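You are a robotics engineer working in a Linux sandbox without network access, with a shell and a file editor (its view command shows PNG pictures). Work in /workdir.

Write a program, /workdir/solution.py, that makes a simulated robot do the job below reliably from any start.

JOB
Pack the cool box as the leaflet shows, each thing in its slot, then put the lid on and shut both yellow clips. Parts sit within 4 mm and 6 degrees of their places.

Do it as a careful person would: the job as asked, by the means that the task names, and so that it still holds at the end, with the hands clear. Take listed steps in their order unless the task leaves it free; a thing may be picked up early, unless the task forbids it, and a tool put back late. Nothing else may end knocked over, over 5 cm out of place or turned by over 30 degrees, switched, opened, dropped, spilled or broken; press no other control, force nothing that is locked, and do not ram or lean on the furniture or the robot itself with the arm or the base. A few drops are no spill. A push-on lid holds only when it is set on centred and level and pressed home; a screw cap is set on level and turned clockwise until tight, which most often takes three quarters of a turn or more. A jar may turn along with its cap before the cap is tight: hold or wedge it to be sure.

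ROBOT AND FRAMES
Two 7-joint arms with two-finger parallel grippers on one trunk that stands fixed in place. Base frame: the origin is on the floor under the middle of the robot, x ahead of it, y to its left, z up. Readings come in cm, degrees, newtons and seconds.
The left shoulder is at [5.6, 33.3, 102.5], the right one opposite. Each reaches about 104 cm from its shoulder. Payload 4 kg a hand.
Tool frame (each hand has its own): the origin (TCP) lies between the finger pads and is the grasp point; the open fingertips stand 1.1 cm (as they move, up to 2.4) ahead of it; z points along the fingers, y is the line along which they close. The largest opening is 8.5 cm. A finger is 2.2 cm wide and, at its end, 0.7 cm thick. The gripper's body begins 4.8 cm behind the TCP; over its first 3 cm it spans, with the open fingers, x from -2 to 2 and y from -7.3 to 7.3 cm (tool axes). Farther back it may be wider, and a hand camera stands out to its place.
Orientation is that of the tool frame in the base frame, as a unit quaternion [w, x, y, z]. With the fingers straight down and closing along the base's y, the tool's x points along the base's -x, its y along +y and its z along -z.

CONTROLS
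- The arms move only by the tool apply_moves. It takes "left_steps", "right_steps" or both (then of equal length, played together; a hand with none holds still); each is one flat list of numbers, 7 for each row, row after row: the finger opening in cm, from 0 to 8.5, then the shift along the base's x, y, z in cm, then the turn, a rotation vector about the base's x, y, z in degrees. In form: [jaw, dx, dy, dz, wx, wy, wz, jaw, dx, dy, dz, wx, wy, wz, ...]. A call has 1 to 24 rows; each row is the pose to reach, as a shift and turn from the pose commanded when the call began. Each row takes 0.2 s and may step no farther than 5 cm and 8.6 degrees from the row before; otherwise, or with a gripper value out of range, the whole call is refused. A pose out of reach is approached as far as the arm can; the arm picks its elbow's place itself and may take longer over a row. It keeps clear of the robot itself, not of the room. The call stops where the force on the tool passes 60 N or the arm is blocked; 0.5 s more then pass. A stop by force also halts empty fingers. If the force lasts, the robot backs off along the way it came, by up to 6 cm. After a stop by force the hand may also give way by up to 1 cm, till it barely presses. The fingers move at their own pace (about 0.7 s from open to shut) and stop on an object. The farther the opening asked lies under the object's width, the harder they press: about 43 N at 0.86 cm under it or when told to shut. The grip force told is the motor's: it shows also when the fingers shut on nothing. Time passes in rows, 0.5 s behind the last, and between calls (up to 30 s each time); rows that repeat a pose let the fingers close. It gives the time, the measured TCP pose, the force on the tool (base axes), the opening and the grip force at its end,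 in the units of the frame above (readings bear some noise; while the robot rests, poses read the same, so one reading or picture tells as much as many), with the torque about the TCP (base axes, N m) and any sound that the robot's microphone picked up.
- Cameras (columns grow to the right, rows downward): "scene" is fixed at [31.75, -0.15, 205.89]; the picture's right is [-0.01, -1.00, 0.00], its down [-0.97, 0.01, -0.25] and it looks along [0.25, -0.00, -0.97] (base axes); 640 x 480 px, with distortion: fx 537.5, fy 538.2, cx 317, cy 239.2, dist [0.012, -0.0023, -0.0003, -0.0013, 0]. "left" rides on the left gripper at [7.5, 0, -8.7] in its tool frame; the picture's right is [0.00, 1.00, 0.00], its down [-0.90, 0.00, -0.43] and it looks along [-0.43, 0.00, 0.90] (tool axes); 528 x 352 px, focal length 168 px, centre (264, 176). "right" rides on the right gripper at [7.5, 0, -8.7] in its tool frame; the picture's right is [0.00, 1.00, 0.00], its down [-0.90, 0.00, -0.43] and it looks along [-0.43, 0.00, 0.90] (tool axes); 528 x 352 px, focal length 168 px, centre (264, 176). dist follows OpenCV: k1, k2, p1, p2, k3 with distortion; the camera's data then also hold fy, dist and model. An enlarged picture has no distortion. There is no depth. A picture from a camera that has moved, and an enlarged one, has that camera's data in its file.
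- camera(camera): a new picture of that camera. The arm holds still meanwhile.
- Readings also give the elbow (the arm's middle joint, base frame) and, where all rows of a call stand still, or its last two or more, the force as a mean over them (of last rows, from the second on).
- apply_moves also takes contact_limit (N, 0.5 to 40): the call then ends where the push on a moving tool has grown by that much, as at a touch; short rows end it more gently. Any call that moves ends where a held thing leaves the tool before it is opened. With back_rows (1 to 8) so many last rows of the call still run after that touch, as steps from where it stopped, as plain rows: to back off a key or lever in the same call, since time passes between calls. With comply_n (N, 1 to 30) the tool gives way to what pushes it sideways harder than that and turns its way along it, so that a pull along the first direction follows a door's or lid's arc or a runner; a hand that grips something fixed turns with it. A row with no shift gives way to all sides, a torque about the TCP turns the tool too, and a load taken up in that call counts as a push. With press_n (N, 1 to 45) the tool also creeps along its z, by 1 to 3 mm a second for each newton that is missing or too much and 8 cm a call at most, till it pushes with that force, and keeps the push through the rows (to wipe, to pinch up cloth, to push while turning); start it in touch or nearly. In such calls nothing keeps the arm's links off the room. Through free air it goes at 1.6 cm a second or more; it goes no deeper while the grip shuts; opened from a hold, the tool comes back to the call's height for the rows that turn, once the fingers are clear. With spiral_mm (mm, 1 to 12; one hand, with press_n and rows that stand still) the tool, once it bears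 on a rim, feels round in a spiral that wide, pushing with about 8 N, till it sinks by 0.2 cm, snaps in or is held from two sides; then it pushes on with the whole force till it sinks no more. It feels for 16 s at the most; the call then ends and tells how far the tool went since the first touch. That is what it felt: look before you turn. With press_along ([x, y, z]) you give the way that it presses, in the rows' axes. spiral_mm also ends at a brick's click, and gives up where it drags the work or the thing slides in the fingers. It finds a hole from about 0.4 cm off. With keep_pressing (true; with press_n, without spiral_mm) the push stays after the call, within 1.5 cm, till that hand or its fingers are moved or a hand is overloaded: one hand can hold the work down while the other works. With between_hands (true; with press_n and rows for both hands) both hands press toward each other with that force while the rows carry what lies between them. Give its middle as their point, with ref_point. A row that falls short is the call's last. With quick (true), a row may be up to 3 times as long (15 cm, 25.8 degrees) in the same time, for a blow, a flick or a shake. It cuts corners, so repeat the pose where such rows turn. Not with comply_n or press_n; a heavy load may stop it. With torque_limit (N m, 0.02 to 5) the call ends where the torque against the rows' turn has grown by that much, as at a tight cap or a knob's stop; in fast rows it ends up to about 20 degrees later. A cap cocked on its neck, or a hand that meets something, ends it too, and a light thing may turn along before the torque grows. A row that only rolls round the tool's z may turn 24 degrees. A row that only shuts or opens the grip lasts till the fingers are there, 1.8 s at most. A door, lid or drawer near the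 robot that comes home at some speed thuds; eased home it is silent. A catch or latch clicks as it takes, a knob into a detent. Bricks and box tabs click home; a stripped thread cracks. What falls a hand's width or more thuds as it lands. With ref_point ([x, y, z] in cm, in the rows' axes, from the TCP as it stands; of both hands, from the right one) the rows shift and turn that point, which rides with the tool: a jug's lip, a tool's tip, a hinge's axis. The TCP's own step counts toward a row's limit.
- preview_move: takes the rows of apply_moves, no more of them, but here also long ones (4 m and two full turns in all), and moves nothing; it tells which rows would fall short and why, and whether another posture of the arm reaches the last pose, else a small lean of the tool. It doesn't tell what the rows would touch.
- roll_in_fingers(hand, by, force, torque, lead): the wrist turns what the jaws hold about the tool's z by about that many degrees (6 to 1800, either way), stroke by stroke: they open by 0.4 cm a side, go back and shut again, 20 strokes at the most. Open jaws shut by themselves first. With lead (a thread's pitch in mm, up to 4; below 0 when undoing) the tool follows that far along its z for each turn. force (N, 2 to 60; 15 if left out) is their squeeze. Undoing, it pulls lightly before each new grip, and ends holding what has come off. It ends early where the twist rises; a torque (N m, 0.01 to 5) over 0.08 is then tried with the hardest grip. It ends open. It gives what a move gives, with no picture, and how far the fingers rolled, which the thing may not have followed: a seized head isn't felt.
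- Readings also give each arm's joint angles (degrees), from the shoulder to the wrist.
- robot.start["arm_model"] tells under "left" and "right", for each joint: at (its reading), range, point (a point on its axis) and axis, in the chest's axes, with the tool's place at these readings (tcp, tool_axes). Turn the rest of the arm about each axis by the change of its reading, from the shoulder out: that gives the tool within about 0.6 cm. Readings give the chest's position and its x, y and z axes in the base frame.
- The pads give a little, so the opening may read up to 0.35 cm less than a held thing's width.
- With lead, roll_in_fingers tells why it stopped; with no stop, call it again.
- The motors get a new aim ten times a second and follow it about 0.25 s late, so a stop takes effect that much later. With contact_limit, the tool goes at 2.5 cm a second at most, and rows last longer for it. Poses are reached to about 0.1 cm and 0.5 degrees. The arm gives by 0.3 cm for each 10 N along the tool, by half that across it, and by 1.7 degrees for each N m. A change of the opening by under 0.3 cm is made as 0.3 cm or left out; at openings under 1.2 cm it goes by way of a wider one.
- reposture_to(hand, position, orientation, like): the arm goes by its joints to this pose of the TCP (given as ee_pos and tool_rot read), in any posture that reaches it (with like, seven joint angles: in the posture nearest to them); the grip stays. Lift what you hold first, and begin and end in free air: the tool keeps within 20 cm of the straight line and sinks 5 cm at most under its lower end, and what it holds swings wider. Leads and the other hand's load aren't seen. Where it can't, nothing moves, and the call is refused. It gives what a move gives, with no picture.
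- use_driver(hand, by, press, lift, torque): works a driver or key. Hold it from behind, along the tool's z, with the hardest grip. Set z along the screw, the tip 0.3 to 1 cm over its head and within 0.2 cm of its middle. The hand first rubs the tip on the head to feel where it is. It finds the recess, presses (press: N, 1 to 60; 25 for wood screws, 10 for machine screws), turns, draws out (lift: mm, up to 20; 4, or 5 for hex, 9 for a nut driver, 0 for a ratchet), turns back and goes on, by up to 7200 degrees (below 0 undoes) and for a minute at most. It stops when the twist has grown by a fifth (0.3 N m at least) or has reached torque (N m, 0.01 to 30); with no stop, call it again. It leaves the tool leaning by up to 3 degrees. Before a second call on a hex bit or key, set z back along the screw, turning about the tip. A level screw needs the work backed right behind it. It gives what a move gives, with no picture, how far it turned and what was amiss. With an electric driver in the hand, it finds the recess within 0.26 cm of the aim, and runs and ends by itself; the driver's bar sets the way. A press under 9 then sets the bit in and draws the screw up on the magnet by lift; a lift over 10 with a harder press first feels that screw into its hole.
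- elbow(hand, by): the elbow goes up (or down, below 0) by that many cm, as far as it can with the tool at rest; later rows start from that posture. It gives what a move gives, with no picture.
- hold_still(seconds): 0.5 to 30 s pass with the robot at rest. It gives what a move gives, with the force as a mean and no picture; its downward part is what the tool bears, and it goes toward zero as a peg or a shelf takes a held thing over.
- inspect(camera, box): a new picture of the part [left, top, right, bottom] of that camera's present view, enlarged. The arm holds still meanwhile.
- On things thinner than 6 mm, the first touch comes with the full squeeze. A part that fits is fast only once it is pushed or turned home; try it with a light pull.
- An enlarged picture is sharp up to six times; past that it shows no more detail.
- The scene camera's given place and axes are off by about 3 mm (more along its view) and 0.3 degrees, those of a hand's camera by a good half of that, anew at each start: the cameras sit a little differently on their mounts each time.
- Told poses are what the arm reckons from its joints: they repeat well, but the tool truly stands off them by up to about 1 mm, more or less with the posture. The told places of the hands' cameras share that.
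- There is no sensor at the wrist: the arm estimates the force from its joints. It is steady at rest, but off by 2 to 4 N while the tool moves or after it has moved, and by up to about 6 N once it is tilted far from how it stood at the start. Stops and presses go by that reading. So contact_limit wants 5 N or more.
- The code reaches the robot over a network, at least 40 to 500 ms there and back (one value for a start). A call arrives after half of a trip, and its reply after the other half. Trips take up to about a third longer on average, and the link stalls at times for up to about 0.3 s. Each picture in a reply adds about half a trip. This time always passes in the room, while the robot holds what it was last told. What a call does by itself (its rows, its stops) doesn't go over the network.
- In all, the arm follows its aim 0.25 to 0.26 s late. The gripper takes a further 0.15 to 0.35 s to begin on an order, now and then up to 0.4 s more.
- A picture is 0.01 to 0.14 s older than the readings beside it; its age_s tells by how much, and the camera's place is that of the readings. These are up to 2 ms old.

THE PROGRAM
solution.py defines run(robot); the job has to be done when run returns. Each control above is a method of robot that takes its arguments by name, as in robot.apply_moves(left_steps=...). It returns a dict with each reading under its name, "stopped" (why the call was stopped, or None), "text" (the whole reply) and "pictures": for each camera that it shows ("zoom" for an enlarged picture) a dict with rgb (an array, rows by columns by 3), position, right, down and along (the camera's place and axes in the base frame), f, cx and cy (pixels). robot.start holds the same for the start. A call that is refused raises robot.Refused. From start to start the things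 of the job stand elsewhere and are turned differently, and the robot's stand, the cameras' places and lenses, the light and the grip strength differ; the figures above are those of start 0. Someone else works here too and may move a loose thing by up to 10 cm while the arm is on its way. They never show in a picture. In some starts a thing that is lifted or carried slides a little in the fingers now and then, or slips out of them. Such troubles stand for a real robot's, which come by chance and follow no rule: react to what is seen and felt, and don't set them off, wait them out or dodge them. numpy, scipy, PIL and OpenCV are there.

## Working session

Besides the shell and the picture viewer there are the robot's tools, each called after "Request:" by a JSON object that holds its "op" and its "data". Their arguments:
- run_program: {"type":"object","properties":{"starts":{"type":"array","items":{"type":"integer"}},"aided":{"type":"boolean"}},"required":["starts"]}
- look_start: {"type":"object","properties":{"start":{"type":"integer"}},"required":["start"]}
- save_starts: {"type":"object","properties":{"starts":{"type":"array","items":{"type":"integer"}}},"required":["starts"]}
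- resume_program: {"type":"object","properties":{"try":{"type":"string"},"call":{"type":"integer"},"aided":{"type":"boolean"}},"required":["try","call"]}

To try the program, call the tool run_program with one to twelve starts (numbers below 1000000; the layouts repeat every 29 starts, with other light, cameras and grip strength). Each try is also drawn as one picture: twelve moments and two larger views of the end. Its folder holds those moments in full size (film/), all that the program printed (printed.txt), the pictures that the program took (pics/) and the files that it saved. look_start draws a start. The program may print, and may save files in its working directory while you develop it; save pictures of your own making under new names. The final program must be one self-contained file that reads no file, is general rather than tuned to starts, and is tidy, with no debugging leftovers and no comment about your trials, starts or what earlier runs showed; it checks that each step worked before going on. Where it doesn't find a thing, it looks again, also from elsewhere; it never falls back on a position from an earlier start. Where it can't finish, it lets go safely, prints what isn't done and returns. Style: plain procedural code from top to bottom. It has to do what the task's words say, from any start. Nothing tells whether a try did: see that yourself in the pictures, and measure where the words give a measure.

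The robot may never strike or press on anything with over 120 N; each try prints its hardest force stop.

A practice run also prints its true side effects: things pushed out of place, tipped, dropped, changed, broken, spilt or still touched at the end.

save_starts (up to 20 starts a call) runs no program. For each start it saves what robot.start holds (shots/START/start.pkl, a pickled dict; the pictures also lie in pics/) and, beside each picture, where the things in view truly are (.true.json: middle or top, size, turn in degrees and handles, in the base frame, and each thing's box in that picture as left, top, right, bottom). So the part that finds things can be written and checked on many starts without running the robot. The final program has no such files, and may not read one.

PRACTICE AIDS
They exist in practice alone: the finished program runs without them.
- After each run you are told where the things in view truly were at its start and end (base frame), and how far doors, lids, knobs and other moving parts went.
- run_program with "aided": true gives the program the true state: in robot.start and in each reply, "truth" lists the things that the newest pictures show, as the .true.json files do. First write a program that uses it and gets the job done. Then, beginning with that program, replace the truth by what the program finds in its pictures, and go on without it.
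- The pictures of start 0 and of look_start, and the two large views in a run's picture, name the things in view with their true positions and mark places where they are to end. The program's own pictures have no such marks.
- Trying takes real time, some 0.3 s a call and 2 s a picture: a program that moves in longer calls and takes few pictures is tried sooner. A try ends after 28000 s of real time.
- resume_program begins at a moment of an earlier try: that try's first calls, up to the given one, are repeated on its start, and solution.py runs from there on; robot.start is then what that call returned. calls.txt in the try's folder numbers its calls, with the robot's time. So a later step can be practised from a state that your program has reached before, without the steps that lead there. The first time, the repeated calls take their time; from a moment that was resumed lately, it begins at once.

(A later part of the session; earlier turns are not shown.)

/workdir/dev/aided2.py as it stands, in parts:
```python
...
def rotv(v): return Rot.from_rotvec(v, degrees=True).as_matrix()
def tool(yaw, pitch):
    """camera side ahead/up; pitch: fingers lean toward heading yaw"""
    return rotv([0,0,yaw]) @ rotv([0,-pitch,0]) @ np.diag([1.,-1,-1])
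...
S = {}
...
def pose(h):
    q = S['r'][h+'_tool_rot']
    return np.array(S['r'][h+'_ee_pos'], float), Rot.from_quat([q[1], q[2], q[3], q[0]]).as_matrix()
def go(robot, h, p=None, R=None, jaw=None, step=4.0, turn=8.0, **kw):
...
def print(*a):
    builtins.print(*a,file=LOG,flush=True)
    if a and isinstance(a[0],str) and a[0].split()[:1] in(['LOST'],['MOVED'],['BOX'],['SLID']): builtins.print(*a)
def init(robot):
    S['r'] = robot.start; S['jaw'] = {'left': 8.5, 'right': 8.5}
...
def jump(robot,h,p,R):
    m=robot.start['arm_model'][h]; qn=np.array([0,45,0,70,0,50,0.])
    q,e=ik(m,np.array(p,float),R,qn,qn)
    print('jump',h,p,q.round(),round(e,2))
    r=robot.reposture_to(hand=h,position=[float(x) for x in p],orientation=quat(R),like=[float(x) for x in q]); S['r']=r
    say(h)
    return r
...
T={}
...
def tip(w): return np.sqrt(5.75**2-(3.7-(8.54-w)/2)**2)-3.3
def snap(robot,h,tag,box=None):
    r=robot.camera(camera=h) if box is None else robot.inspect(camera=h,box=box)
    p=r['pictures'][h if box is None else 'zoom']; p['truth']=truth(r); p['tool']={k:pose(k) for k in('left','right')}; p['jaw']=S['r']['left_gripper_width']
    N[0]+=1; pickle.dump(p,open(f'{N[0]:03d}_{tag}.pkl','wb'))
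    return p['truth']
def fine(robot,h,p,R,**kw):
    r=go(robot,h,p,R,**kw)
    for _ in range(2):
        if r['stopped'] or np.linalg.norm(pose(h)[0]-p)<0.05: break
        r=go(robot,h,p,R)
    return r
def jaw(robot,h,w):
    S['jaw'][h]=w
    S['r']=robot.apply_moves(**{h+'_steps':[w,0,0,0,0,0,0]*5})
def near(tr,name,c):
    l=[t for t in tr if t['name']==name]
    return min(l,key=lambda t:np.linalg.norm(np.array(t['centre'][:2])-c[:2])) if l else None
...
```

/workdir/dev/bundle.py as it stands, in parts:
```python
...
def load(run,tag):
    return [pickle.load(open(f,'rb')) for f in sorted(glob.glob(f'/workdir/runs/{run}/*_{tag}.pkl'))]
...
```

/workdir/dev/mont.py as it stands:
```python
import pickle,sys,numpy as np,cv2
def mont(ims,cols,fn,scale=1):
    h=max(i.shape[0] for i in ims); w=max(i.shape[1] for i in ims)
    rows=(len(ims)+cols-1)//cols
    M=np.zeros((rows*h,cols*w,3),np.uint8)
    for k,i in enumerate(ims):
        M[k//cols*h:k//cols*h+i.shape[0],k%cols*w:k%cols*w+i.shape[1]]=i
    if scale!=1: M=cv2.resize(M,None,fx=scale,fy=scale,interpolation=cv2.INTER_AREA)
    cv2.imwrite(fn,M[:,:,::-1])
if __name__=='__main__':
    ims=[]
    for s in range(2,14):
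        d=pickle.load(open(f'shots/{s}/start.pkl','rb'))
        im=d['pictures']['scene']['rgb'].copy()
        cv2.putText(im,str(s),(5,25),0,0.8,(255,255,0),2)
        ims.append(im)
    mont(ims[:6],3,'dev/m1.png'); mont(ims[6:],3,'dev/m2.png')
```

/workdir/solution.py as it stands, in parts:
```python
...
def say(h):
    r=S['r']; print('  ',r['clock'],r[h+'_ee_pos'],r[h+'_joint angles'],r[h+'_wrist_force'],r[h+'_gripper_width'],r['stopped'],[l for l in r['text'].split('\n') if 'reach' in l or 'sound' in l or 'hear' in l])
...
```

```bash
cd /workdir; sed -n '1,/^def run/p' dev/aided2.py | head -n -1 > dev/head.py; cat > dev/exp.py <<'E'
def run(robot):
    init(robot); h='left'; S['jaw'][h]=7.1
    tr=snap(robot,'scene','scene')
    box=near(tr,'cool box',np.array([70,0])); print(box)
    to=sorted([t for t in tr if t['name']=='tortelloni pack'],key=lambda t:t['centre'][1])
    jump(robot,h,[62,28,102],tool(0,35))
    for t,v,G in zip(to,(-5.45,5.45),(5.2,5.2)):
        W,H,D,pi,u=5.5,11,2.2,35,-3.4; name=t['name']
        c=np.array(t['centre']); hd=(t['yaw']+90+100)%180-100
        R=tool(hd,pi); f=rotv([0,0,hd])[:,0]
        off=(H/2-D)*Z+0.8*f-tip(W)*R[:,2]
        g=c+off
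        go(robot,h,[g[0],g[1],99],R,jaw=7.1); fine(robot,h,np.array([g[0],g[1],91]),R)
        fine(robot,h,g,R,contact_limit=8,step=0.5)
        jaw(robot,h,G); print('grip',S['r']['left_grip_force'],S['r']['left_gripper_width'])
        def inhand(tag):
            o=near(snap(robot,h,tag,[132,70,396,246]),name,pose(h)[0]); p,Rt=pose(h)
            print('   INHAND',tag,(Rt.T@(np.array(o['centre'])-p)).round(2),o['foot_top_z'],S['r']['left_gripper_width'],S['r']['left_grip_force'],S['r']['left_wrist_force'])
        inhand('grip')
        go(robot,h,g+16*Z,R,step=2); inhand('lift')
        psi=box['yaw']+90; Rb=rotv([0,0,psi]); B=lambda u,v,z: np.array(box['centre'][:2]+[0])+Rb@[u,v,z]
        R2=tool(psi,pi); off2=rotv([0,0,psi-hd])@off
        go(robot,h,B(u+.6,v,90+H/2)+off2,R2,step=3); inhand('entry')
        go(robot,h,B(u+.6,v,87+H/2)+off2,R2,step=0.5,contact_limit=8)
        fine(robot,h,B(u,v,81.3+H/2)+off2,R2,step=1); 
        o=near(snap(robot,h,'low'),name,pose(h)[0]); print('low',(Rb.T@(np.array(o['centre'])-B(0,0,0))).round(2),o['foot_top_z'])
        go(robot,h,B(u,v,75.7+H/2)+off2,R2,step=0.5,contact_limit=8); print('  bottom',(pose(h)[0]-off2)[2]-H/2,S['r']['left_wrist_force'])
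        inhand('down')
        jaw(robot,h,W+0.35)
        p=pose(h)[0]; go(robot,h,p+5*Z-2*R2[:,2],step=1); go(robot,h,B(0,np.clip(v,-2,9),100),step=3)
        o=near(snap(robot,h,'after'),name,B(u,v,0)); print('  PLACED',o and ((Rb.T@(np.array(o['centre'])-B(0,0,0))).round(2),o['foot_top_z']))
    jump(robot,h,[45,45,110],tool(0,20)); snap(robot,'scene','end')
E
cat dev/head.py dev/exp.py > solution.py
```

```text
(no output)
```

Request:
{"op": "resume_program", "data": {"try": "011_start8", "call": 184, "aided": true}}

```text
start 8: the program ran to its end; ended at 353 s after 47 calls; force stops 0; side effects: none; picture: runs/012_start8/film.png
truly, at the start (base frame, cm): cool box middle [67.0, -4.7, 81.0], turned -101.0 degrees; ice pack middle [75.2, 20.6, 79.5], turned -105.0 degrees; ice pack middle [77.1, 48.8, 79.5], turned -122.0 degrees; ice pack middle [63.1, 25.1, 79.5], turned -2.0 degrees; tortelloni pack middle [74.5, 28.6, 79.5], turned -92.0 degrees; tortelloni pack middle [86.7, 37.2, 79.5], turned -80.0 degrees; basil pesto jar middle [54.5, 21.3, 78.0], turned -92.0 degrees; tomato pesto jar middle [56.9, 29.5, 78.0], turned -106.0 degrees; basil pesto jar middle [57.4, 41.7, 78.0], turned -92.0 degrees; temperature logger middle [75.3, 38.3, 78.4], turned -158.0 degrees; cool box lid middle [69.5, -39.3, 77.2], turned 3.0 degrees; cool box right clip middle [63.5, -22.5, 84.6], turned to 115.0 degrees (shut 0.0, open 115.0); cool box left clip middle [70.4, 13.1, 84.6], turned to 115.0 degrees (shut 0.0, open 115.0)
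truly, at the end (base frame, cm): cool box middle [67.0, -4.7, 81.0], turned -101.0 degrees; ice pack middle [61.4, -14.7, 81.3], turned -101.0 degrees; ice pack middle [65.7, 6.6, 81.3], turned -101.0 degrees; ice pack middle [63.5, -4.0, 81.3], turned 79.0 degrees; tortelloni pack middle [74.6, 28.6, 79.5], turned 138.0 degrees; tortelloni pack middle [72.2, 11.8, 89.8], turned 79.0 degrees; basil pesto jar middle [73.8, -15.4, 79.8], turned -108.0 degrees; tomato pesto jar middle [75.1, -8.5, 79.8], turned -107.0 degrees; basil pesto jar middle [76.5, -1.6, 79.8], turned -93.0 degrees; temperature logger middle [77.6, 3.9, 80.2], turned -101.0 degrees; cool box lid middle [69.5, -39.3, 77.2], turned 3.0 degrees; cool box right clip middle [63.5, -22.5, 84.6], turned to 115.0 degrees (shut 0.0, open 115.0)
truly, parts that move: cool box right clip turns from 0 (shut) to 115 (open) degrees: 115 at the start, 115 to 115 on the way, 115 at the end; cool box left clip turns from 0 (shut) to 115 (open) degrees: 115 at the start, 115 to 115 on the way, 115 at the end
```

```bash
cd /workdir; cat runs/012_start8/printed.txt; cat runs/012_start8/log.txt | cut -c1-200; sed -n '1,/^S = /p' dev/head.py | tail -8
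```

```text
{'name': 'cool box', 'centre': [67.0, -4.7, 81.0], 'size': [32.2, 26.4, 14.0], 'yaw': -101.0, 'tilt': 0, 'foot_top_z': [74.0, 88.0]}
jump left [62, 28, 102] [ 10.  16.   3. 104.   7.  26. -12.] 0.0
   284.3 [61.96, 27.99, 102.03] [10.0, 15.5, 3.6, 104.2, 6.4, 25.8, -11.8] [-1.5, -0.8, -1.0] 2.56 None []
STOP stopped in row 12 (left hand): the force on the tool changed by as much as was asked; the commanded pose now lies on the row's line, as far along as the tool got
grip 0.7 5.24
   INHAND grip [-3.98  0.09  6.53] [73.8, 84.8] 5.24 0.7 [-3.7, 1.4, 4.6]
   INHAND lift [-11.65  -0.23  17.03] [74.0, 85.0] 5.24 0.0 [-2.1, -0.7, -1.2]
   INHAND entry [ -8.65 -39.41  19.58] [74.0, 85.0] 5.24 0.0 [-1.1, -2.0, -1.3]
low [ 1.11 34.14 79.5 ] [74.0, 85.0]
  bottom 75.70472010345033 [-1.5, -1.0, -2.3]
   INHAND down [  0.32 -39.75   8.18] [74.0, 85.0] 5.24 0.0 [-1.5, -1.0, -2.3]
  PLACED (array([ 1.11, 34.14, 79.5 ]), [74.0, 85.0])
grip 4.8 5.36
   INHAND grip [-2.62  0.02  4.26] [74.0, 85.0] 5.36 4.8 [-0.5, -1.6, -0.7]
   INHAND lift [-2.89 -0.01  5.02] [88.7, 100.6] 5.32 4.1 [-0.1, -1.0, -6.6]
STOP stopped in row 13 (left hand): the held thing left the tool; the commanded pose is now the measured one
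   INHAND entry [-2.91 -7.51 10.83] [83.9, 95.8] 5.24 0.0 [-0.8, -0.5, -1.1]
low [ 1.76 17.15 89.9 ] [83.9, 95.8]
STOP stopped in row 7 (left hand): the force on the tool changed by as much as was asked; the commanded pose now lies on the row's line, as far along as the tool got
  bottom 79.07472010345033 [-2.0, -0.8, -0.5]
   INHAND down [  4.86 -11.74   3.05] [84.1, 95.5] 5.2 0.1 [-2.0, -0.8, -0.5]
  PLACED (array([ 1.96, 17.19, 89.8 ]), [84.1, 95.5])
jump left [45, 45, 110] [-12.  -0.  11. 101.  -9.  62.  26.] 0.0
   352.8 [44.99, 45.01, 110.03] [-10.1, -0.4, 12.9, 100.3, -8.5, 62.0, 25.9] [-0.8, -1.7, -0.2] 5.8 None []
        dq=np.degrees(Ji@e)
        if qn is not None and k<it-20: dq+=(np.eye(7)-np.linalg.pinv(J)@J)@(qn-q)*0.2
        dq*=min(1,15/np.abs(dq).max())
        q=np.clip(q+dq,lo,hi)
    return q,np.linalg.norm(e)
import numpy as np, cv2, pickle
from scipy.spatial.transform import Rotation as Rot
S = {}
```

View /workdir/runs/012_start8/film.png

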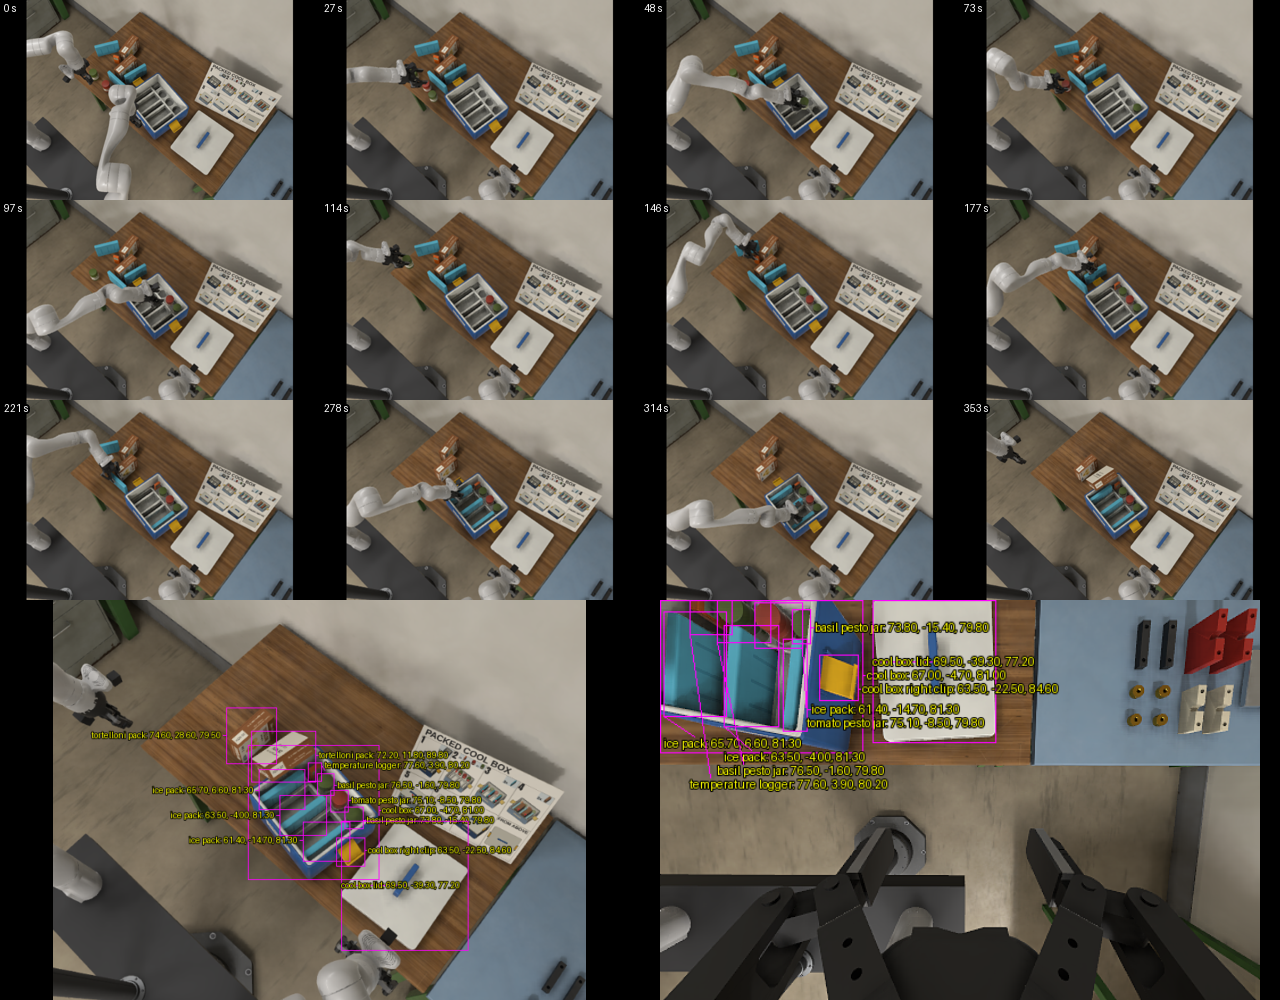

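```bash
cd /workdir; sed -i 's/for t,v,G in zip(to,(-5.45,5.45),(5.2,5.2)):/for t,v,G,hd in zip(to,(-5.45,5.45),(4.8,4.8),(-2,10)):/; s/; hd=(t\[.yaw.\]+90+100)%180-100//' dev/exp.py; cat dev/head.py dev/exp.py > solution.py
```

```text
(no output)
```

Request:
{"op": "resume_program", "data": {"try": "011_start8", "call": 184, "aided": true}}

```text
start 8: the program ran to its end; ended at 352 s after 51 calls; force stops 0; side effects: none; picture: runs/013_start8/film.png
truly, at the start (base frame, cm): cool box middle [67.0, -4.7, 81.0], turned -101.0 degrees; ice pack middle [75.2, 20.6, 79.5], turned -105.0 degrees; ice pack middle [77.1, 48.8, 79.5], turned -122.0 degrees; ice pack middle [63.1, 25.1, 79.5], turned -2.0 degrees; tortelloni pack middle [74.5, 28.6, 79.5], turned -92.0 degrees; tortelloni pack middle [86.7, 37.2, 79.5], turned -80.0 degrees; basil pesto jar middle [54.5, 21.3, 78.0], turned -92.0 degrees; tomato pesto jar middle [56.9, 29.5, 78.0], turned -106.0 degrees; basil pesto jar middle [57.4, 41.7, 78.0], turned -92.0 degrees; temperature logger middle [75.3, 38.3, 78.4], turned -158.0 degrees; cool box lid middle [69.5, -39.3, 77.2], turned 3.0 degrees; cool box right clip middle [63.5, -22.5, 84.6], turned to 115.0 degrees (shut 0.0, open 115.0); cool box left clip middle [70.4, 13.1, 84.6], turned to 115.0 degrees (shut 0.0, open 115.0)
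truly, at the end (base frame, cm): cool box middle [67.0, -4.7, 81.0], turned -101.0 degrees; ice pack middle [61.4, -14.7, 81.3], turned -101.0 degrees; ice pack middle [65.7, 6.6, 81.3], turned -101.0 degrees; ice pack middle [63.5, -4.0, 81.3], turned 79.0 degrees; tortelloni pack middle [62.5, -9.4, 81.3], turned 89.0 degrees; tortelloni pack middle [64.6, 1.3, 85.2], turned -11.0 degrees; basil pesto jar middle [73.8, -15.4, 79.8], turned -108.0 degrees; tomato pesto jar middle [75.1, -8.5, 79.8], turned -107.0 degrees; basil pesto jar middle [76.5, -1.6, 79.8], turned -93.0 degrees; temperature logger middle [77.6, 3.9, 80.2], turned -101.0 degrees; cool box lid middle [69.5, -39.3, 77.2], turned 3.0 degrees; cool box right clip middle [63.5, -22.5, 84.6], turned to 115.0 degrees (shut 0.0, open 115.0)
truly, parts that move: cool box right clip turns from 0 (shut) to 115 (open) degrees: 115 at the start, 115 to 115 on the way, 115 at the end; cool box left clip turns from 0 (shut) to 115 (open) degrees: 115 at the start, 115 to 115 on the way, 115 at the end
```

```bash
cd /workdir; cat runs/013_start8/log.txt | cut -c1-200
```

```text
{'name': 'cool box', 'centre': [67.0, -4.7, 81.0], 'size': [32.2, 26.4, 14.0], 'yaw': -101.0, 'tilt': 0, 'foot_top_z': [74.0, 88.0]}
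jump left [62, 28, 102] [ 10.  16.   3. 104.   7.  26. -12.] 0.0
   284.3 [61.96, 27.97, 102.09] [10.2, 15.4, 3.8, 104.5, 6.9, 25.4, -12.2] [-1.6, -0.8, -1.2] 2.56 None []
grip 18.8 5.16
   INHAND grip [-2.54  0.02  4.26] [74.0, 85.0] 5.16 18.8 [-1.4, -1.1, -1.7]
   INHAND lift [-2.55  0.03  4.34] [89.9, 101.0] 5.12 17.7 [-1.8, -0.2, -6.3]
   INHAND entry [-2.53  0.05  4.31] [89.9, 101.1] 5.16 18.6 [-1.3, -1.8, -6.0]
low [-3.42 -5.45 86.8 ] [81.2, 92.4]
STOP stopped in row 6 (left hand): the force on the tool changed by as much as was asked; the commanded pose now lies on the row's line, as far along as the tool got
  bottom 79.86472010345032 [-3.8, -1.0, -4.6]
   INHAND down [-2.5   0.01  4.26] [79.7, 91.0] 5.16 18.7 [-3.8, -1.0, -4.6]
  PLACED (array([-3.5 , -5.57, 85.2 ]), [79.4, 91.0])
grip 18.8 5.16
   INHAND grip [-2.54 -0.1   4.21] [74.0, 85.0] 5.16 18.8 [-0.7, -0.7, -2.2]
   INHAND lift [-2.49 -0.06  4.39] [90.0, 101.1] 5.16 18.2 [0.1, -0.6, -5.8]
   INHAND entry [-2.73  0.06  4.59] [89.4, 100.5] 5.12 18.3 [-0.8, -1.0, -6.1]
low [-3.3   5.47 86.4 ] [80.8, 92.0]
STOP stopped in row 5 (left hand): the force on the tool changed by as much as was asked; the commanded pose now lies on the row's line, as far along as the tool got
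  bottom 80.26472010345033 [-2.4, 0.2, -4.8]
   INHAND down [-2.72  0.    4.59] [79.7, 91.1] 5.12 19.0 [-2.4, 0.2, -4.8]
  PLACED (array([-3.5 ,  5.43, 85.2 ]), [79.3, 91.1])
jump left [45, 45, 110] [-12.  -0.  11. 101.  -9.  62.  26.] 0.0
   351.9 [44.99, 45.03, 110.02] [-7.2, -0.5, 15.8, 100.4, -8.5, 62.0, 26.0] [0.2, -1.1, -1.5] 5.92 None []
```

```bash
cd /workdir; cat dev/bundle.py | head -70; python3 - <<'E'
import sys; sys.path.insert(0,'dev')
import pickle,glob
from mont import mont
fs=sorted(glob.glob('runs/013_start8/*.pkl')); print(fs)
mont([pickle.load(open(f,'rb'))['rgb'] for f in fs[3:7]+fs[9:13]],3,'dev/m1.png')
mont([pickle.load(open(f'runs/005_start0/z{i}.pkl','rb'))['rgb'] for i in range(12)],3,'dev/m2.png')
E
```

```text
import sys,glob; sys.path.insert(0,'/workdir/dev')
from geo import *
from scipy.optimize import least_squares
from scipy.ndimage import map_coordinates
CP=np.array([7.5,0,-8.7]); a_=np.radians(25.43)
CA=np.array([[0,1,0],[-np.cos(a_),0,-np.sin(a_)],[-np.sin(a_),0,np.cos(a_)]])
def load(run,tag):
    return [pickle.load(open(f,'rb')) for f in sorted(glob.glob(f'/workdir/runs/{run}/*_{tag}.pkl'))]
def fix(p,d):
    """d: shift (tool axes) and turn of the camera"""
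    A=np.array([p['right'],p['down'],p['along']]); Rt=A.T@CA
    A2=(Rt@rotv(d[3:6])@CA.T).T
    q=dict(p); q['position']=p['position']+Rt@d[:3]; q['right'],q['down'],q['along']=A2
    return q
def edges(img,uv,n,t,rng,minc=8):
    s=np.arange(-rng-1,rng+1.01,0.5); k=np.array([-2,-1,0,1,2.])
    X=uv[:,None,None]+n[:,None,None]*s[None,:,None,None]+t[:,None,None]*k[None,None,:,None]
    pr=map_coordinates(img,[X[...,1],X[...,0]],order=1,mode='nearest').mean(2)
    g=(pr[:,4:]-pr[:,:-4]); s=s[2:-2]
    i=np.clip(g.argmax(1),1,g.shape[1]-2); r=np.arange(len(i))
    a,b,c=g[r,i-1],g[r,i],g[r,i+1]
    off=s[i]+0.25*(a-c)/np.minimum(a-2*b+c,-1e-6)
    h,w=img.shape
    ok=(b>minc)&(b>=a)&(b>=c)&(uv[:,0]>4)&(uv[:,0]<w-4)&(uv[:,1]>4)&(uv[:,1]<h-4)
    return off,ok
def rim(b,g,cam):
    a,c,r=g[:3]; R=rotv([0,0,b[2]])
    P=[];T=[];N=[]
    for s in(1,-1):
        for t in np.linspace(-12.5,12.5,40): P.append([s*(a-r),t,88-r]);T.append([0,1,0]);N.append([s,0,0])
        for t in np.linspace(-10.5,10.5,34): P.append([t,s*(c-r),88-r]);T.append([1,0,0]);N.append([0,s,0])
    P=np.array(P)@R.T+[b[0],b[1],0];T=np.array(T)@R.T;N=np.array(N)@R.T
    m=np.cross(T,P-cam); m/=np.linalg.norm(m,axis=1)[:,None]; m*=np.sign((m*N).sum(1))[:,None]
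    return P+r*m,T,m
def measure(p,b,g,rng):
    P,T,N=rim(b,g,p['position']); uv=proj(p,P); t=proj(p,P+.01*T)-uv; t/=np.linalg.norm(t,axis=1)[:,None]
    n=t[:,::-1]*[1,-1]; n*=np.sign(((proj(p,P+.01*N)-uv)*n).sum(1))[:,None]
    rgb=p['rgb'].astype(np.float32)
    off,ok=edges(-rgb[...,0],uv,n,t,rng)
    X=uv+n*off[:,None]
    k=0.3*p['f']/((P-p['position'])@p['along'])[:,None]
    col=lambda Y: np.stack([map_coordinates(rgb[...,c],[Y[:,1],Y[:,0]],order=1) for c in range(3)],1)
    o,i=col(X+n*k),col(X-n*k)
    ok&=(o[:,2]>1.3*o[:,0]+5)&(i[:,0]>1.5*o[:,0])&((P-p['position'])@p['along']>3)
    return X,n,ok
if __name__=='__main__':
    runs=['010_start4','010_start2','010_start12']; V=[]
    x=[12.5,14.4,0.3]
    for ri,r in enumerate(runs):
        ps=load(r,'mid')+load(r,'full')
        t=[t for t in load(r,'scene')[0]['truth'] if t['name']=='cool box'][0]
        x+=t['centre'][:2]+[t['yaw']+90]+[0]*12
        V+=[(ri,int(p['hand']=='right'),p) for p in ps]
    x=np.array(x+[0,0,0],float); x0=x.copy()
    get=lambda x,ri,h:(x[3+15*ri:6+15*ri],x[6+15*ri+6*h:12+15*ri+6*h])
    for it,rng in enumerate([7,4,3,2]):
        M=[measure(fix(p,get(x,ri,h)[1]),get(x,ri,h)[0],x[:3],rng) for ri,h,p in V]
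        def res(x,split=False):
            o=[]
            for (ri,h,p),(X,n,ok) in zip(V,M):
                b,d=get(x,ri,h); q=fix(p,d); P=rim(b,x[:3],q['position'])[0]
                o.append(((((proj(q,P)+x[-3:-1]-X)*n).sum(1)+x[-1])*((P-q['position'])@q['along'])/q['f']*10)[ok])
            if split: return o
            return np.concatenate(o+[np.concatenate([get(x,ri,h)[1] for ri in range(3) for h in range(2)])*1.0])
        x=least_squares(res,x,loss='soft_l1',f_scale=0.5,max_nfev=8).x
    np.set_printoptions(precision=3,suppress=True,linewidth=200)
    print(x[:3],x[-3:])
    for ri in range(3): print(x0[3+15*ri:6+15*ri],get(x,ri,0)[0],get(x,ri,0)[1],get(x,ri,1)[1])
    print([f'{len(o)}:{np.sqrt(np.median(o**2))*1.48:.2f}' for o in res(x,True)])
    pickle.dump(x,open('/workdir/dev/bundle.pkl','wb'))
['runs/013_start8/001_scene.pkl', 'runs/013_start8/002_grip.pkl', 'runs/013_start8/003_lift.pkl', 'runs/013_start8/004_entry.pkl', 'runs/013_start8/005_low.pkl', 'runs/013_start8/006_down.pkl', 'runs/013_start8/007_after.pkl', 'runs/013_start8/008_grip.pkl', 'runs/013_start8/009_lift.pkl', 'runs/013_start8/010_entry.pkl', 'runs/013_start8/011_low.pkl', 'runs/013_start8/012_down.pkl', 'runs/013_start8/013_after.pkl', 'runs/013_start8/014_end.pkl']
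```

View /workdir/dev/m1.png

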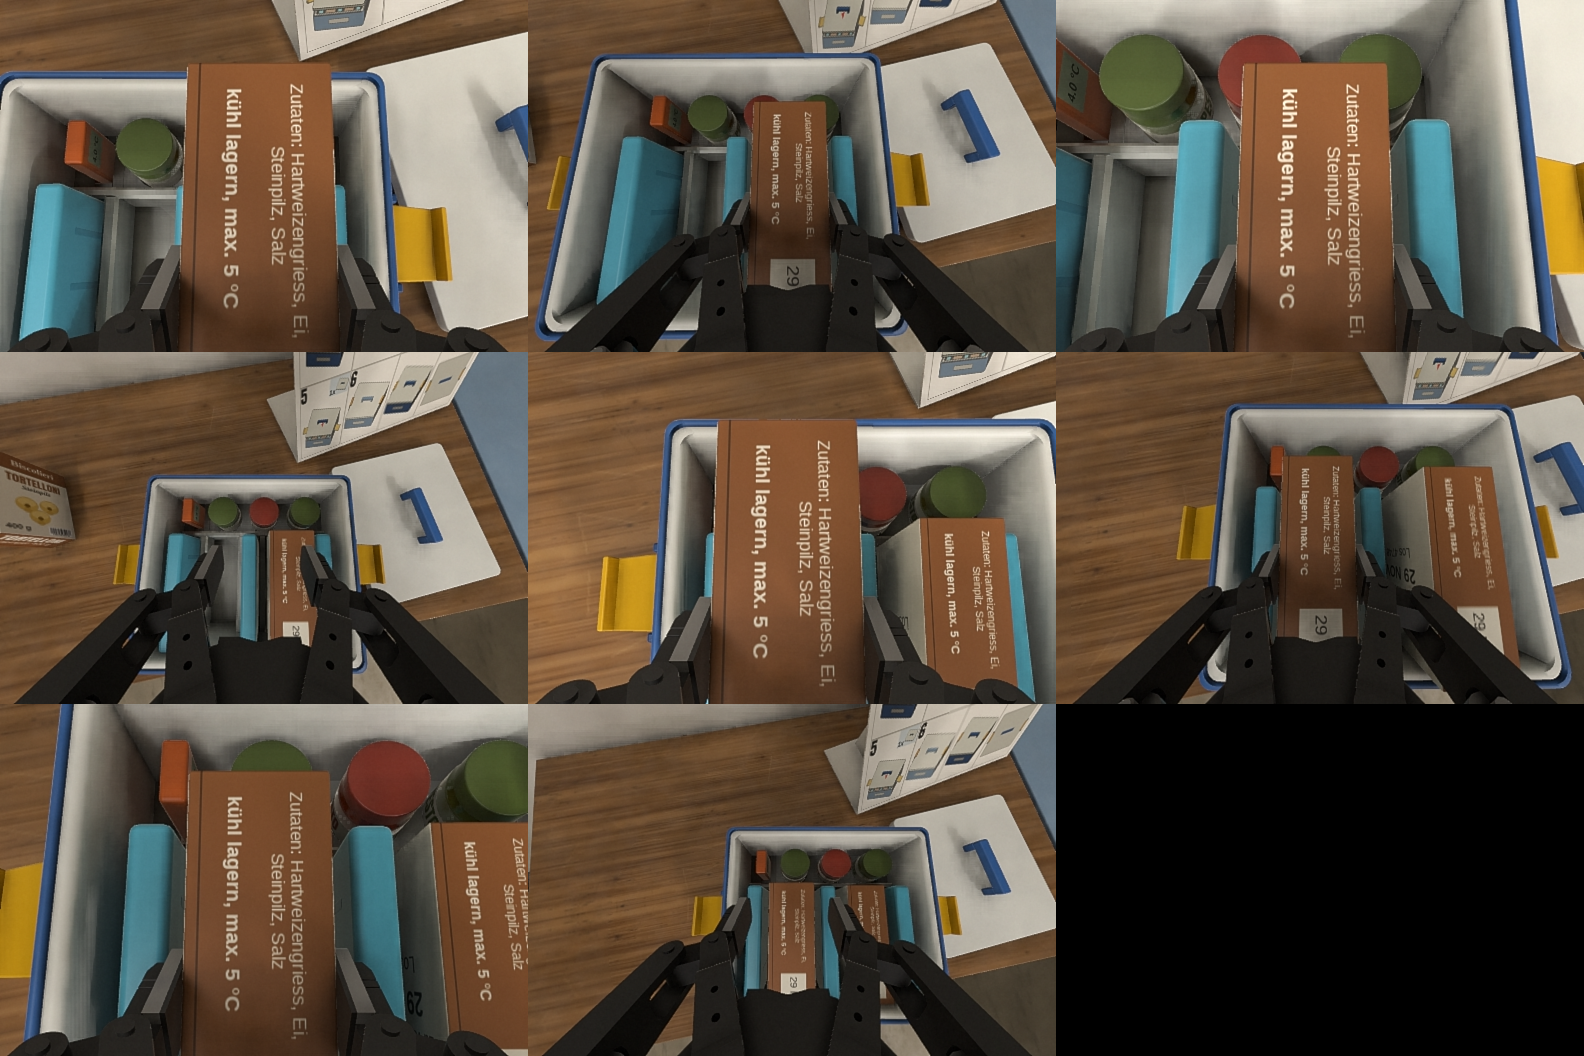

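View /workdir/dev/m2.png

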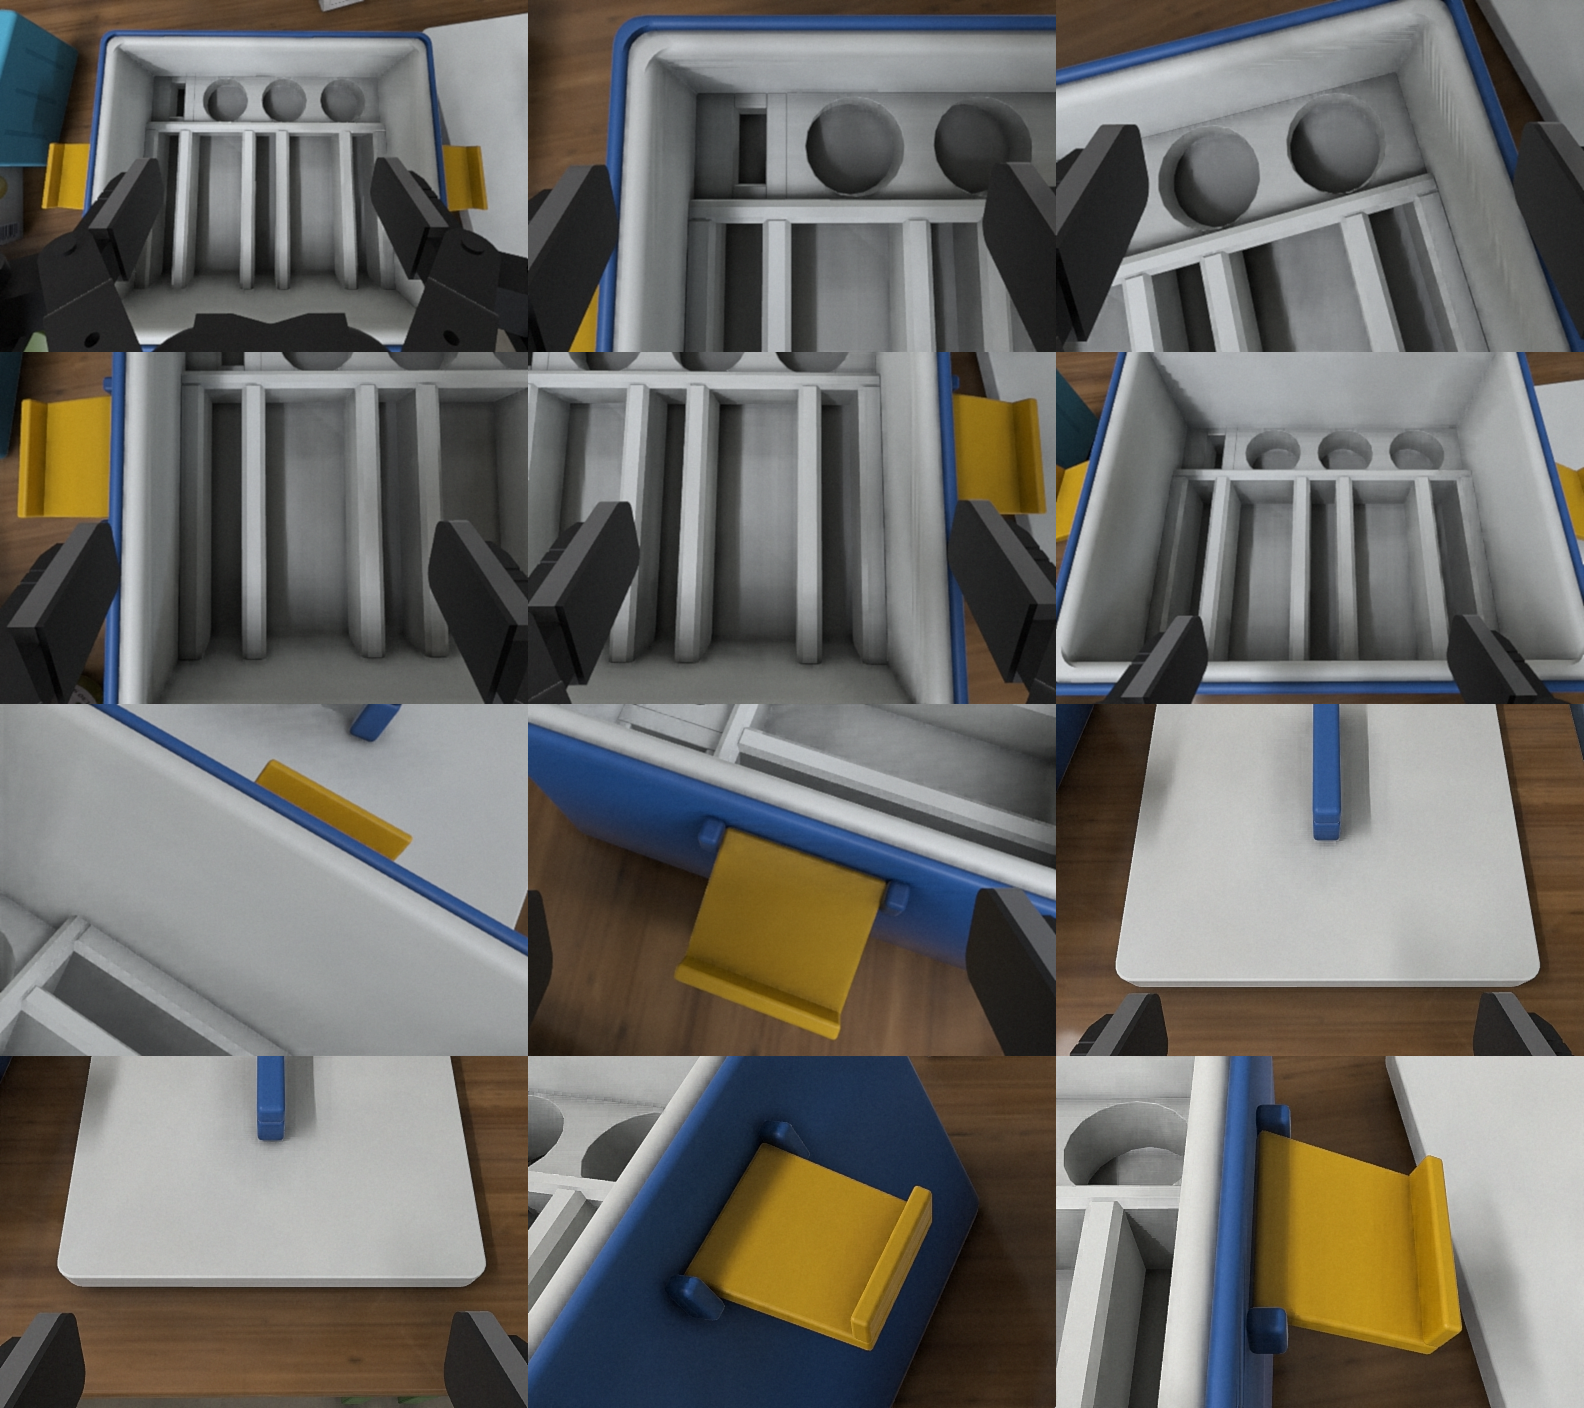

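```bash
cd /workdir; cat > dev/exp.py <<'E'
def run(robot):
    init(robot); h='right'; S['jaw']['left']=8.5
    jump(robot,'left',[45,45,110],tool(0,20))
    tr=snap(robot,'scene','scene')
    box=near(tr,'cool box',np.array([70,0])); lid=near(tr,'cool box lid',np.array([70,0])); print(box,lid)
    psi=box['yaw']+90; Rb=rotv([0,0,psi]); B=lambda u,v,z: np.array(box['centre'][:2]+[0])+Rb@[u,v,z]
    hd=lid['yaw']; R=tool(hd,30); f=rotv([0,0,hd])[:,0]
    c=np.array(lid['centre']); off=(3.2-1.8)*Z+0.65*f-tip(1.8)*R[:,2]; g=c+off
    jump(robot,h,g+22*Z,R); snap(robot,h,'lidhigh')
    fine(robot,h,g+8*Z,R,jaw=4.5); snap(robot,h,'lidhover')
    fine(robot,h,g,R,contact_limit=8,step=0.5); say(h)
    jaw(robot,h,0.6); say(h); print(S['r']['right_grip_force'])
    def inhand(tag):
        o=near(snap(robot,h,tag),'cool box lid',c); p,Rt=pose(h)
        print('   INHAND',tag,(Rt.T@(np.array(o['centre'])-p)).round(2),o['yaw'],o['tilt'],o['foot_top_z'],S['r']['right_gripper_width'],S['r']['right_wrist_force'],S['r']['right_wrist_torque'])
    inhand('grip')
    go(robot,h,g+2*Z,R,step=1); inhand('up')
    a=g+Rb@[0,-3,2]
    go(robot,h,a,R,step=1); go(robot,h,a+17*Z,R,step=2); inhand('lift'); say(h)
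    jump(robot,'left',[56,5,99],tool(-60,60)); go(robot,'left',[50,-2,93],tool(-55,80)); snap(robot,'left','under',[132,0,396,176]); snap(robot,'left','under')
    go(robot,'left',[56,5,99],tool(-60,60)); jump(robot,'left',[45,45,110],tool(0,20))
    R2=tool(psi+90,30); off2=rotv([0,0,psi+90-hd])@off
    go(robot,h,B(0,0,96)+off2,R2,step=2,turn=5); inhand('over'); say(h)
    fine(robot,h,B(0,0,92.5)+off2,R2,step=1); inhand('low'); say(h)
    go(robot,h,B(0,0,88)+off2,R2,step=0.3,contact_limit=8); inhand('down'); say(h); print((pose(h)[0]-off2))
    go(robot,h,B(0,0,88)+off2,R2,step=0.3,contact_limit=25); inhand('press'); say(h); print((pose(h)[0]-off2))
    jaw(robot,h,4); go(robot,h,pose(h)[0]+12*Z,R2); inhand('free')
    snap(robot,'scene','end')
E
cat dev/head.py dev/exp.py > solution.py
```

```text
(no output)
```

Request:
{"op": "resume_program", "data": {"try": "011_start8", "call": 246, "aided": true}}

```text
start 8: the program ran to its end; ended at 418 s after 34 calls; force stops 0; side effects: cool pasta1 broken; cool pasta2 broken; picture: runs/014_start8/film.png
truly, at the start (base frame, cm): cool box middle [67.0, -4.7, 81.0], turned -101.0 degrees; ice pack middle [75.2, 20.6, 79.5], turned -105.0 degrees; ice pack middle [77.1, 48.8, 79.5], turned -122.0 degrees; ice pack middle [63.1, 25.1, 79.5], turned -2.0 degrees; tortelloni pack middle [74.5, 28.6, 79.5], turned -92.0 degrees; tortelloni pack middle [86.7, 37.2, 79.5], turned -80.0 degrees; basil pesto jar middle [54.5, 21.3, 78.0], turned -92.0 degrees; tomato pesto jar middle [56.9, 29.5, 78.0], turned -106.0 degrees; basil pesto jar middle [57.4, 41.7, 78.0], turned -92.0 degrees; temperature logger middle [75.3, 38.3, 78.4], turned -158.0 degrees; cool box lid middle [69.5, -39.3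, 77.2], turned 3.0 degrees; cool box right clip middle [63.5, -22.5, 84.6], turned to 115.0 degrees (shut 0.0, open 115.0); cool box left clip middle [70.4, 13.1, 84.6], turned to 115.0 degrees (shut 0.0, open 115.0)
truly, at the end (base frame, cm): cool box middle [67.0, -4.7, 81.0], turned -101.0 degrees; ice pack middle [61.4, -14.7, 81.3], turned -101.0 degrees; ice pack middle [65.7, 6.6, 81.3], turned -101.0 degrees; ice pack middle [63.5, -4.0, 81.3], turned 79.0 degrees; tortelloni pack middle [62.7, -9.5, 81.3], turned 131.0 degrees; tortelloni pack middle [65.6, 1.3, 83.1], turned -12.0 degrees; basil pesto jar middle [73.8, -15.4, 79.8], turned -108.0 degrees; tomato pesto jar middle [75.1, -8.5, 79.8], turned -107.0 degrees; temperature logger middle [77.6, 3.9, 80.2], turned -101.0 degrees; cool box lid middle [67.2, -4.2, 92.7], turned 79.0 degrees; cool box right clip middle [63.5, -22.5, 84.6], turned to 115.0 degrees (shut 0.0, open 115.0); cool box left clip middle [70.5, 13.1, 84.6], turned to 115.0 degrees (shut 0.0, open 115.0)
truly, parts that move: cool box right clip turns from 0 (shut) to 115 (open) degrees: 115 at the start, 115 to 115 on the way, 115 at the end; cool box left clip turns from 0 (shut) to 115 (open) degrees: 115 at the start, 115 to 115 on the way, 115 at the end
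```

```bash
cd /workdir; cat runs/014_start8/log.txt | cut -c1-260; cat > dev/show.py <<'E'
import sys; sys.path.insert(0,'/workdir/dev')
import pickle,glob
from mont import mont
run=sys.argv[1]; cols=int(sys.argv[2]); fs=sorted(glob.glob(f'/workdir/runs/{run}/*.pkl'))
if len(sys.argv)>3: fs=[f for f in fs if any(a in f.split('/')[-1] for a in sys.argv[3:])]
print([f.split('/')[-1] for f in fs])
mont([pickle.load(open(f,'rb'))['rgb'] for f in fs],cols,'/workdir/dev/m1.png')
E
python3 dev/show.py 014_start8 3 lid grip lift under over low down press free
```

```text
jump left [45, 45, 110] [-12.  -0.  11. 101.  -9.  62.  26.] 0.0
   372.0 [44.99, 44.99, 109.99] [-4.5, -0.7, 18.5, 100.8, -8.5, 61.7, 25.7] [-1.5, -1.7, -1.2] 5.84 None []
{'name': 'cool box', 'centre': [67.0, -4.7, 81.0], 'size': [32.2, 26.4, 14.0], 'yaw': -101.0, 'tilt': 0, 'foot_top_z': [74.0, 88.0]} {'name': 'cool box lid', 'centre': [69.5, -39.3, 77.2], 'size': [30.2, 26.4, 6.4], 'yaw': 3.0, 'tilt': 0, 'foot_top_z': [74.0, 
jump right [ 68.93052021 -39.32984517 102.71355459] [-12.  26.  -5.  84.  -5.  41.  14.] 0.0
   374.7 [68.96, -39.32, 102.74] [-11.8, 26.3, -4.9, 83.7, -4.8, 40.7, 13.8] [0.3, 0.2, 0.3] 8.52 None []
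   380.3 [68.93, -39.32, 80.68] [-14.3, 44.6, -8.4, 99.1, -5.7, 7.2, 18.4] [0.5, -0.2, 2.2] 4.52 None []
   382.6 [68.92, -39.32, 80.69] [-13.5, 44.5, -7.6, 98.8, -5.8, 7.9, 18.1] [-0.8, 0.1, 0.7] 1.79 None []
40.9
   INHAND grip [-1.22 -0.09  3.32] 3.0 0 [74.0, 80.4] 1.79 [-0.8, 0.1, 0.7] [-0.01, -0.31, -0.16]
   INHAND up [-1.23 -0.11  3.26] 3.0 0 [75.9, 82.7] 1.79 [0.1, 0.3, -3.6] [0.05, -0.09, -0.24]
   INHAND lift [-1.17 -0.08  3.35] 3.0 0 [92.9, 99.5] 1.79 [-0.5, 1.1, -3.0] [-0.05, -0.17, -0.2]
   387.9 [68.34, -42.3, 99.68] [-17.7, 27.9, -8.6, 87.3, -4.6, 35.8, 16.8] [-0.5, 1.1, -3.0] 1.79 None []
jump left [56, 5, 99] [-36.  48. -68. 117.  29.  -3.  25.] 0.0
   392.8 [56.01, 5.06, 98.98] [-36.0, 47.7, -68.3, 117.0, 28.4, -3.9, 26.1] [-2.0, 0.4, -2.1] 5.88 None []
jump left [45, 45, 110] [-12.  -0.  11. 101.  -9.  62.  26.] 0.0
   401.2 [44.96, 45.01, 109.98] [-20.0, -0.4, 3.1, 100.6, -8.7, 61.4, 26.1] [-0.5, -0.6, -1.1] 8.52 None []
   INHAND over [-1.12 -0.06  3.35] 79.0 0 [92.8, 99.3] 1.79 [1.5, -0.3, -2.7] [0.04, 0.28, 0.17]
   405.8 [66.92, -5.29, 99.57] [-2.9, 47.4, -35.6, 58.8, 0.0, 63.6, 59.9] [1.5, -0.3, -2.7] 1.79 None []
   INHAND low [-0.91  0.24  3.33] 79.0 8 [87.2, 98.6] 1.96 [-4.4, -3.3, 21.8] [0.25, -0.64, 0.18]
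   409.1 [66.99, -5.31, 96.24] [-3.5, 49.1, -35.4, 62.4, 0.0, 58.8, 60.9] [-4.4, -3.3, 21.8] 1.96 None []
STOP stopped in row 4 (right hand): the force on the tool changed by as much as was asked; the commanded pose now lies on the row's line, as far along as the tool got
   INHAND down [-0.85 -0.08  3.2 ] 79.0 5 [88.3, 98.0] 1.79 [-2.0, -2.1, 5.5] [-0.05, -0.15, -0.07]
   410.7 [67.09, -5.36, 96.4] [-3.4, 48.8, -35.2, 62.5, 0.1, 58.5, 60.7] [-2.0, -2.1, 5.5] 1.79 stopped in row 4 (right hand): the force on the tool changed by as much as was asked; the commanded pose now lies on the row's line, as far along as the tool got []
[67.19881099 -4.80021599 92.88644541]
STOP stopped in row 11 (right hand): the force on the tool changed by as much as was asked; the commanded pose now lies on the row's line, as far along as the tool got
   INHAND press [-0.86 -0.08  3.24] 79.0 6 [87.6, 98.1] 1.79 [-3.3, -1.2, 4.2] [-0.2, -0.15, -0.12]
   413.6 [67.2, -5.29, 96.03] [-4.1, 48.3, -35.6, 64.9, 0.0, 55.3, 61.6] [-3.3, -1.2, 4.2] 1.79 stopped in row 11 (right hand): the force on the tool changed by as much as was asked; the commanded pose now lies on the row's line, as far along as the tool got [
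[67.30881099 -4.73021599 92.51644541]
   INHAND free [-6.51  0.03 13.49] 79.0 9 [87.2, 98.3] 4.04 [0.8, -0.7, 0.0] [0.17, 0.15, 0.05]
['002_lidhigh.pkl', '003_lidhover.pkl', '004_grip.pkl', '006_lift.pkl', '007_under.pkl', '008_under.pkl', '009_over.pkl', '010_low.pkl', '011_down.pkl', '012_press.pkl', '013_free.pkl']
```

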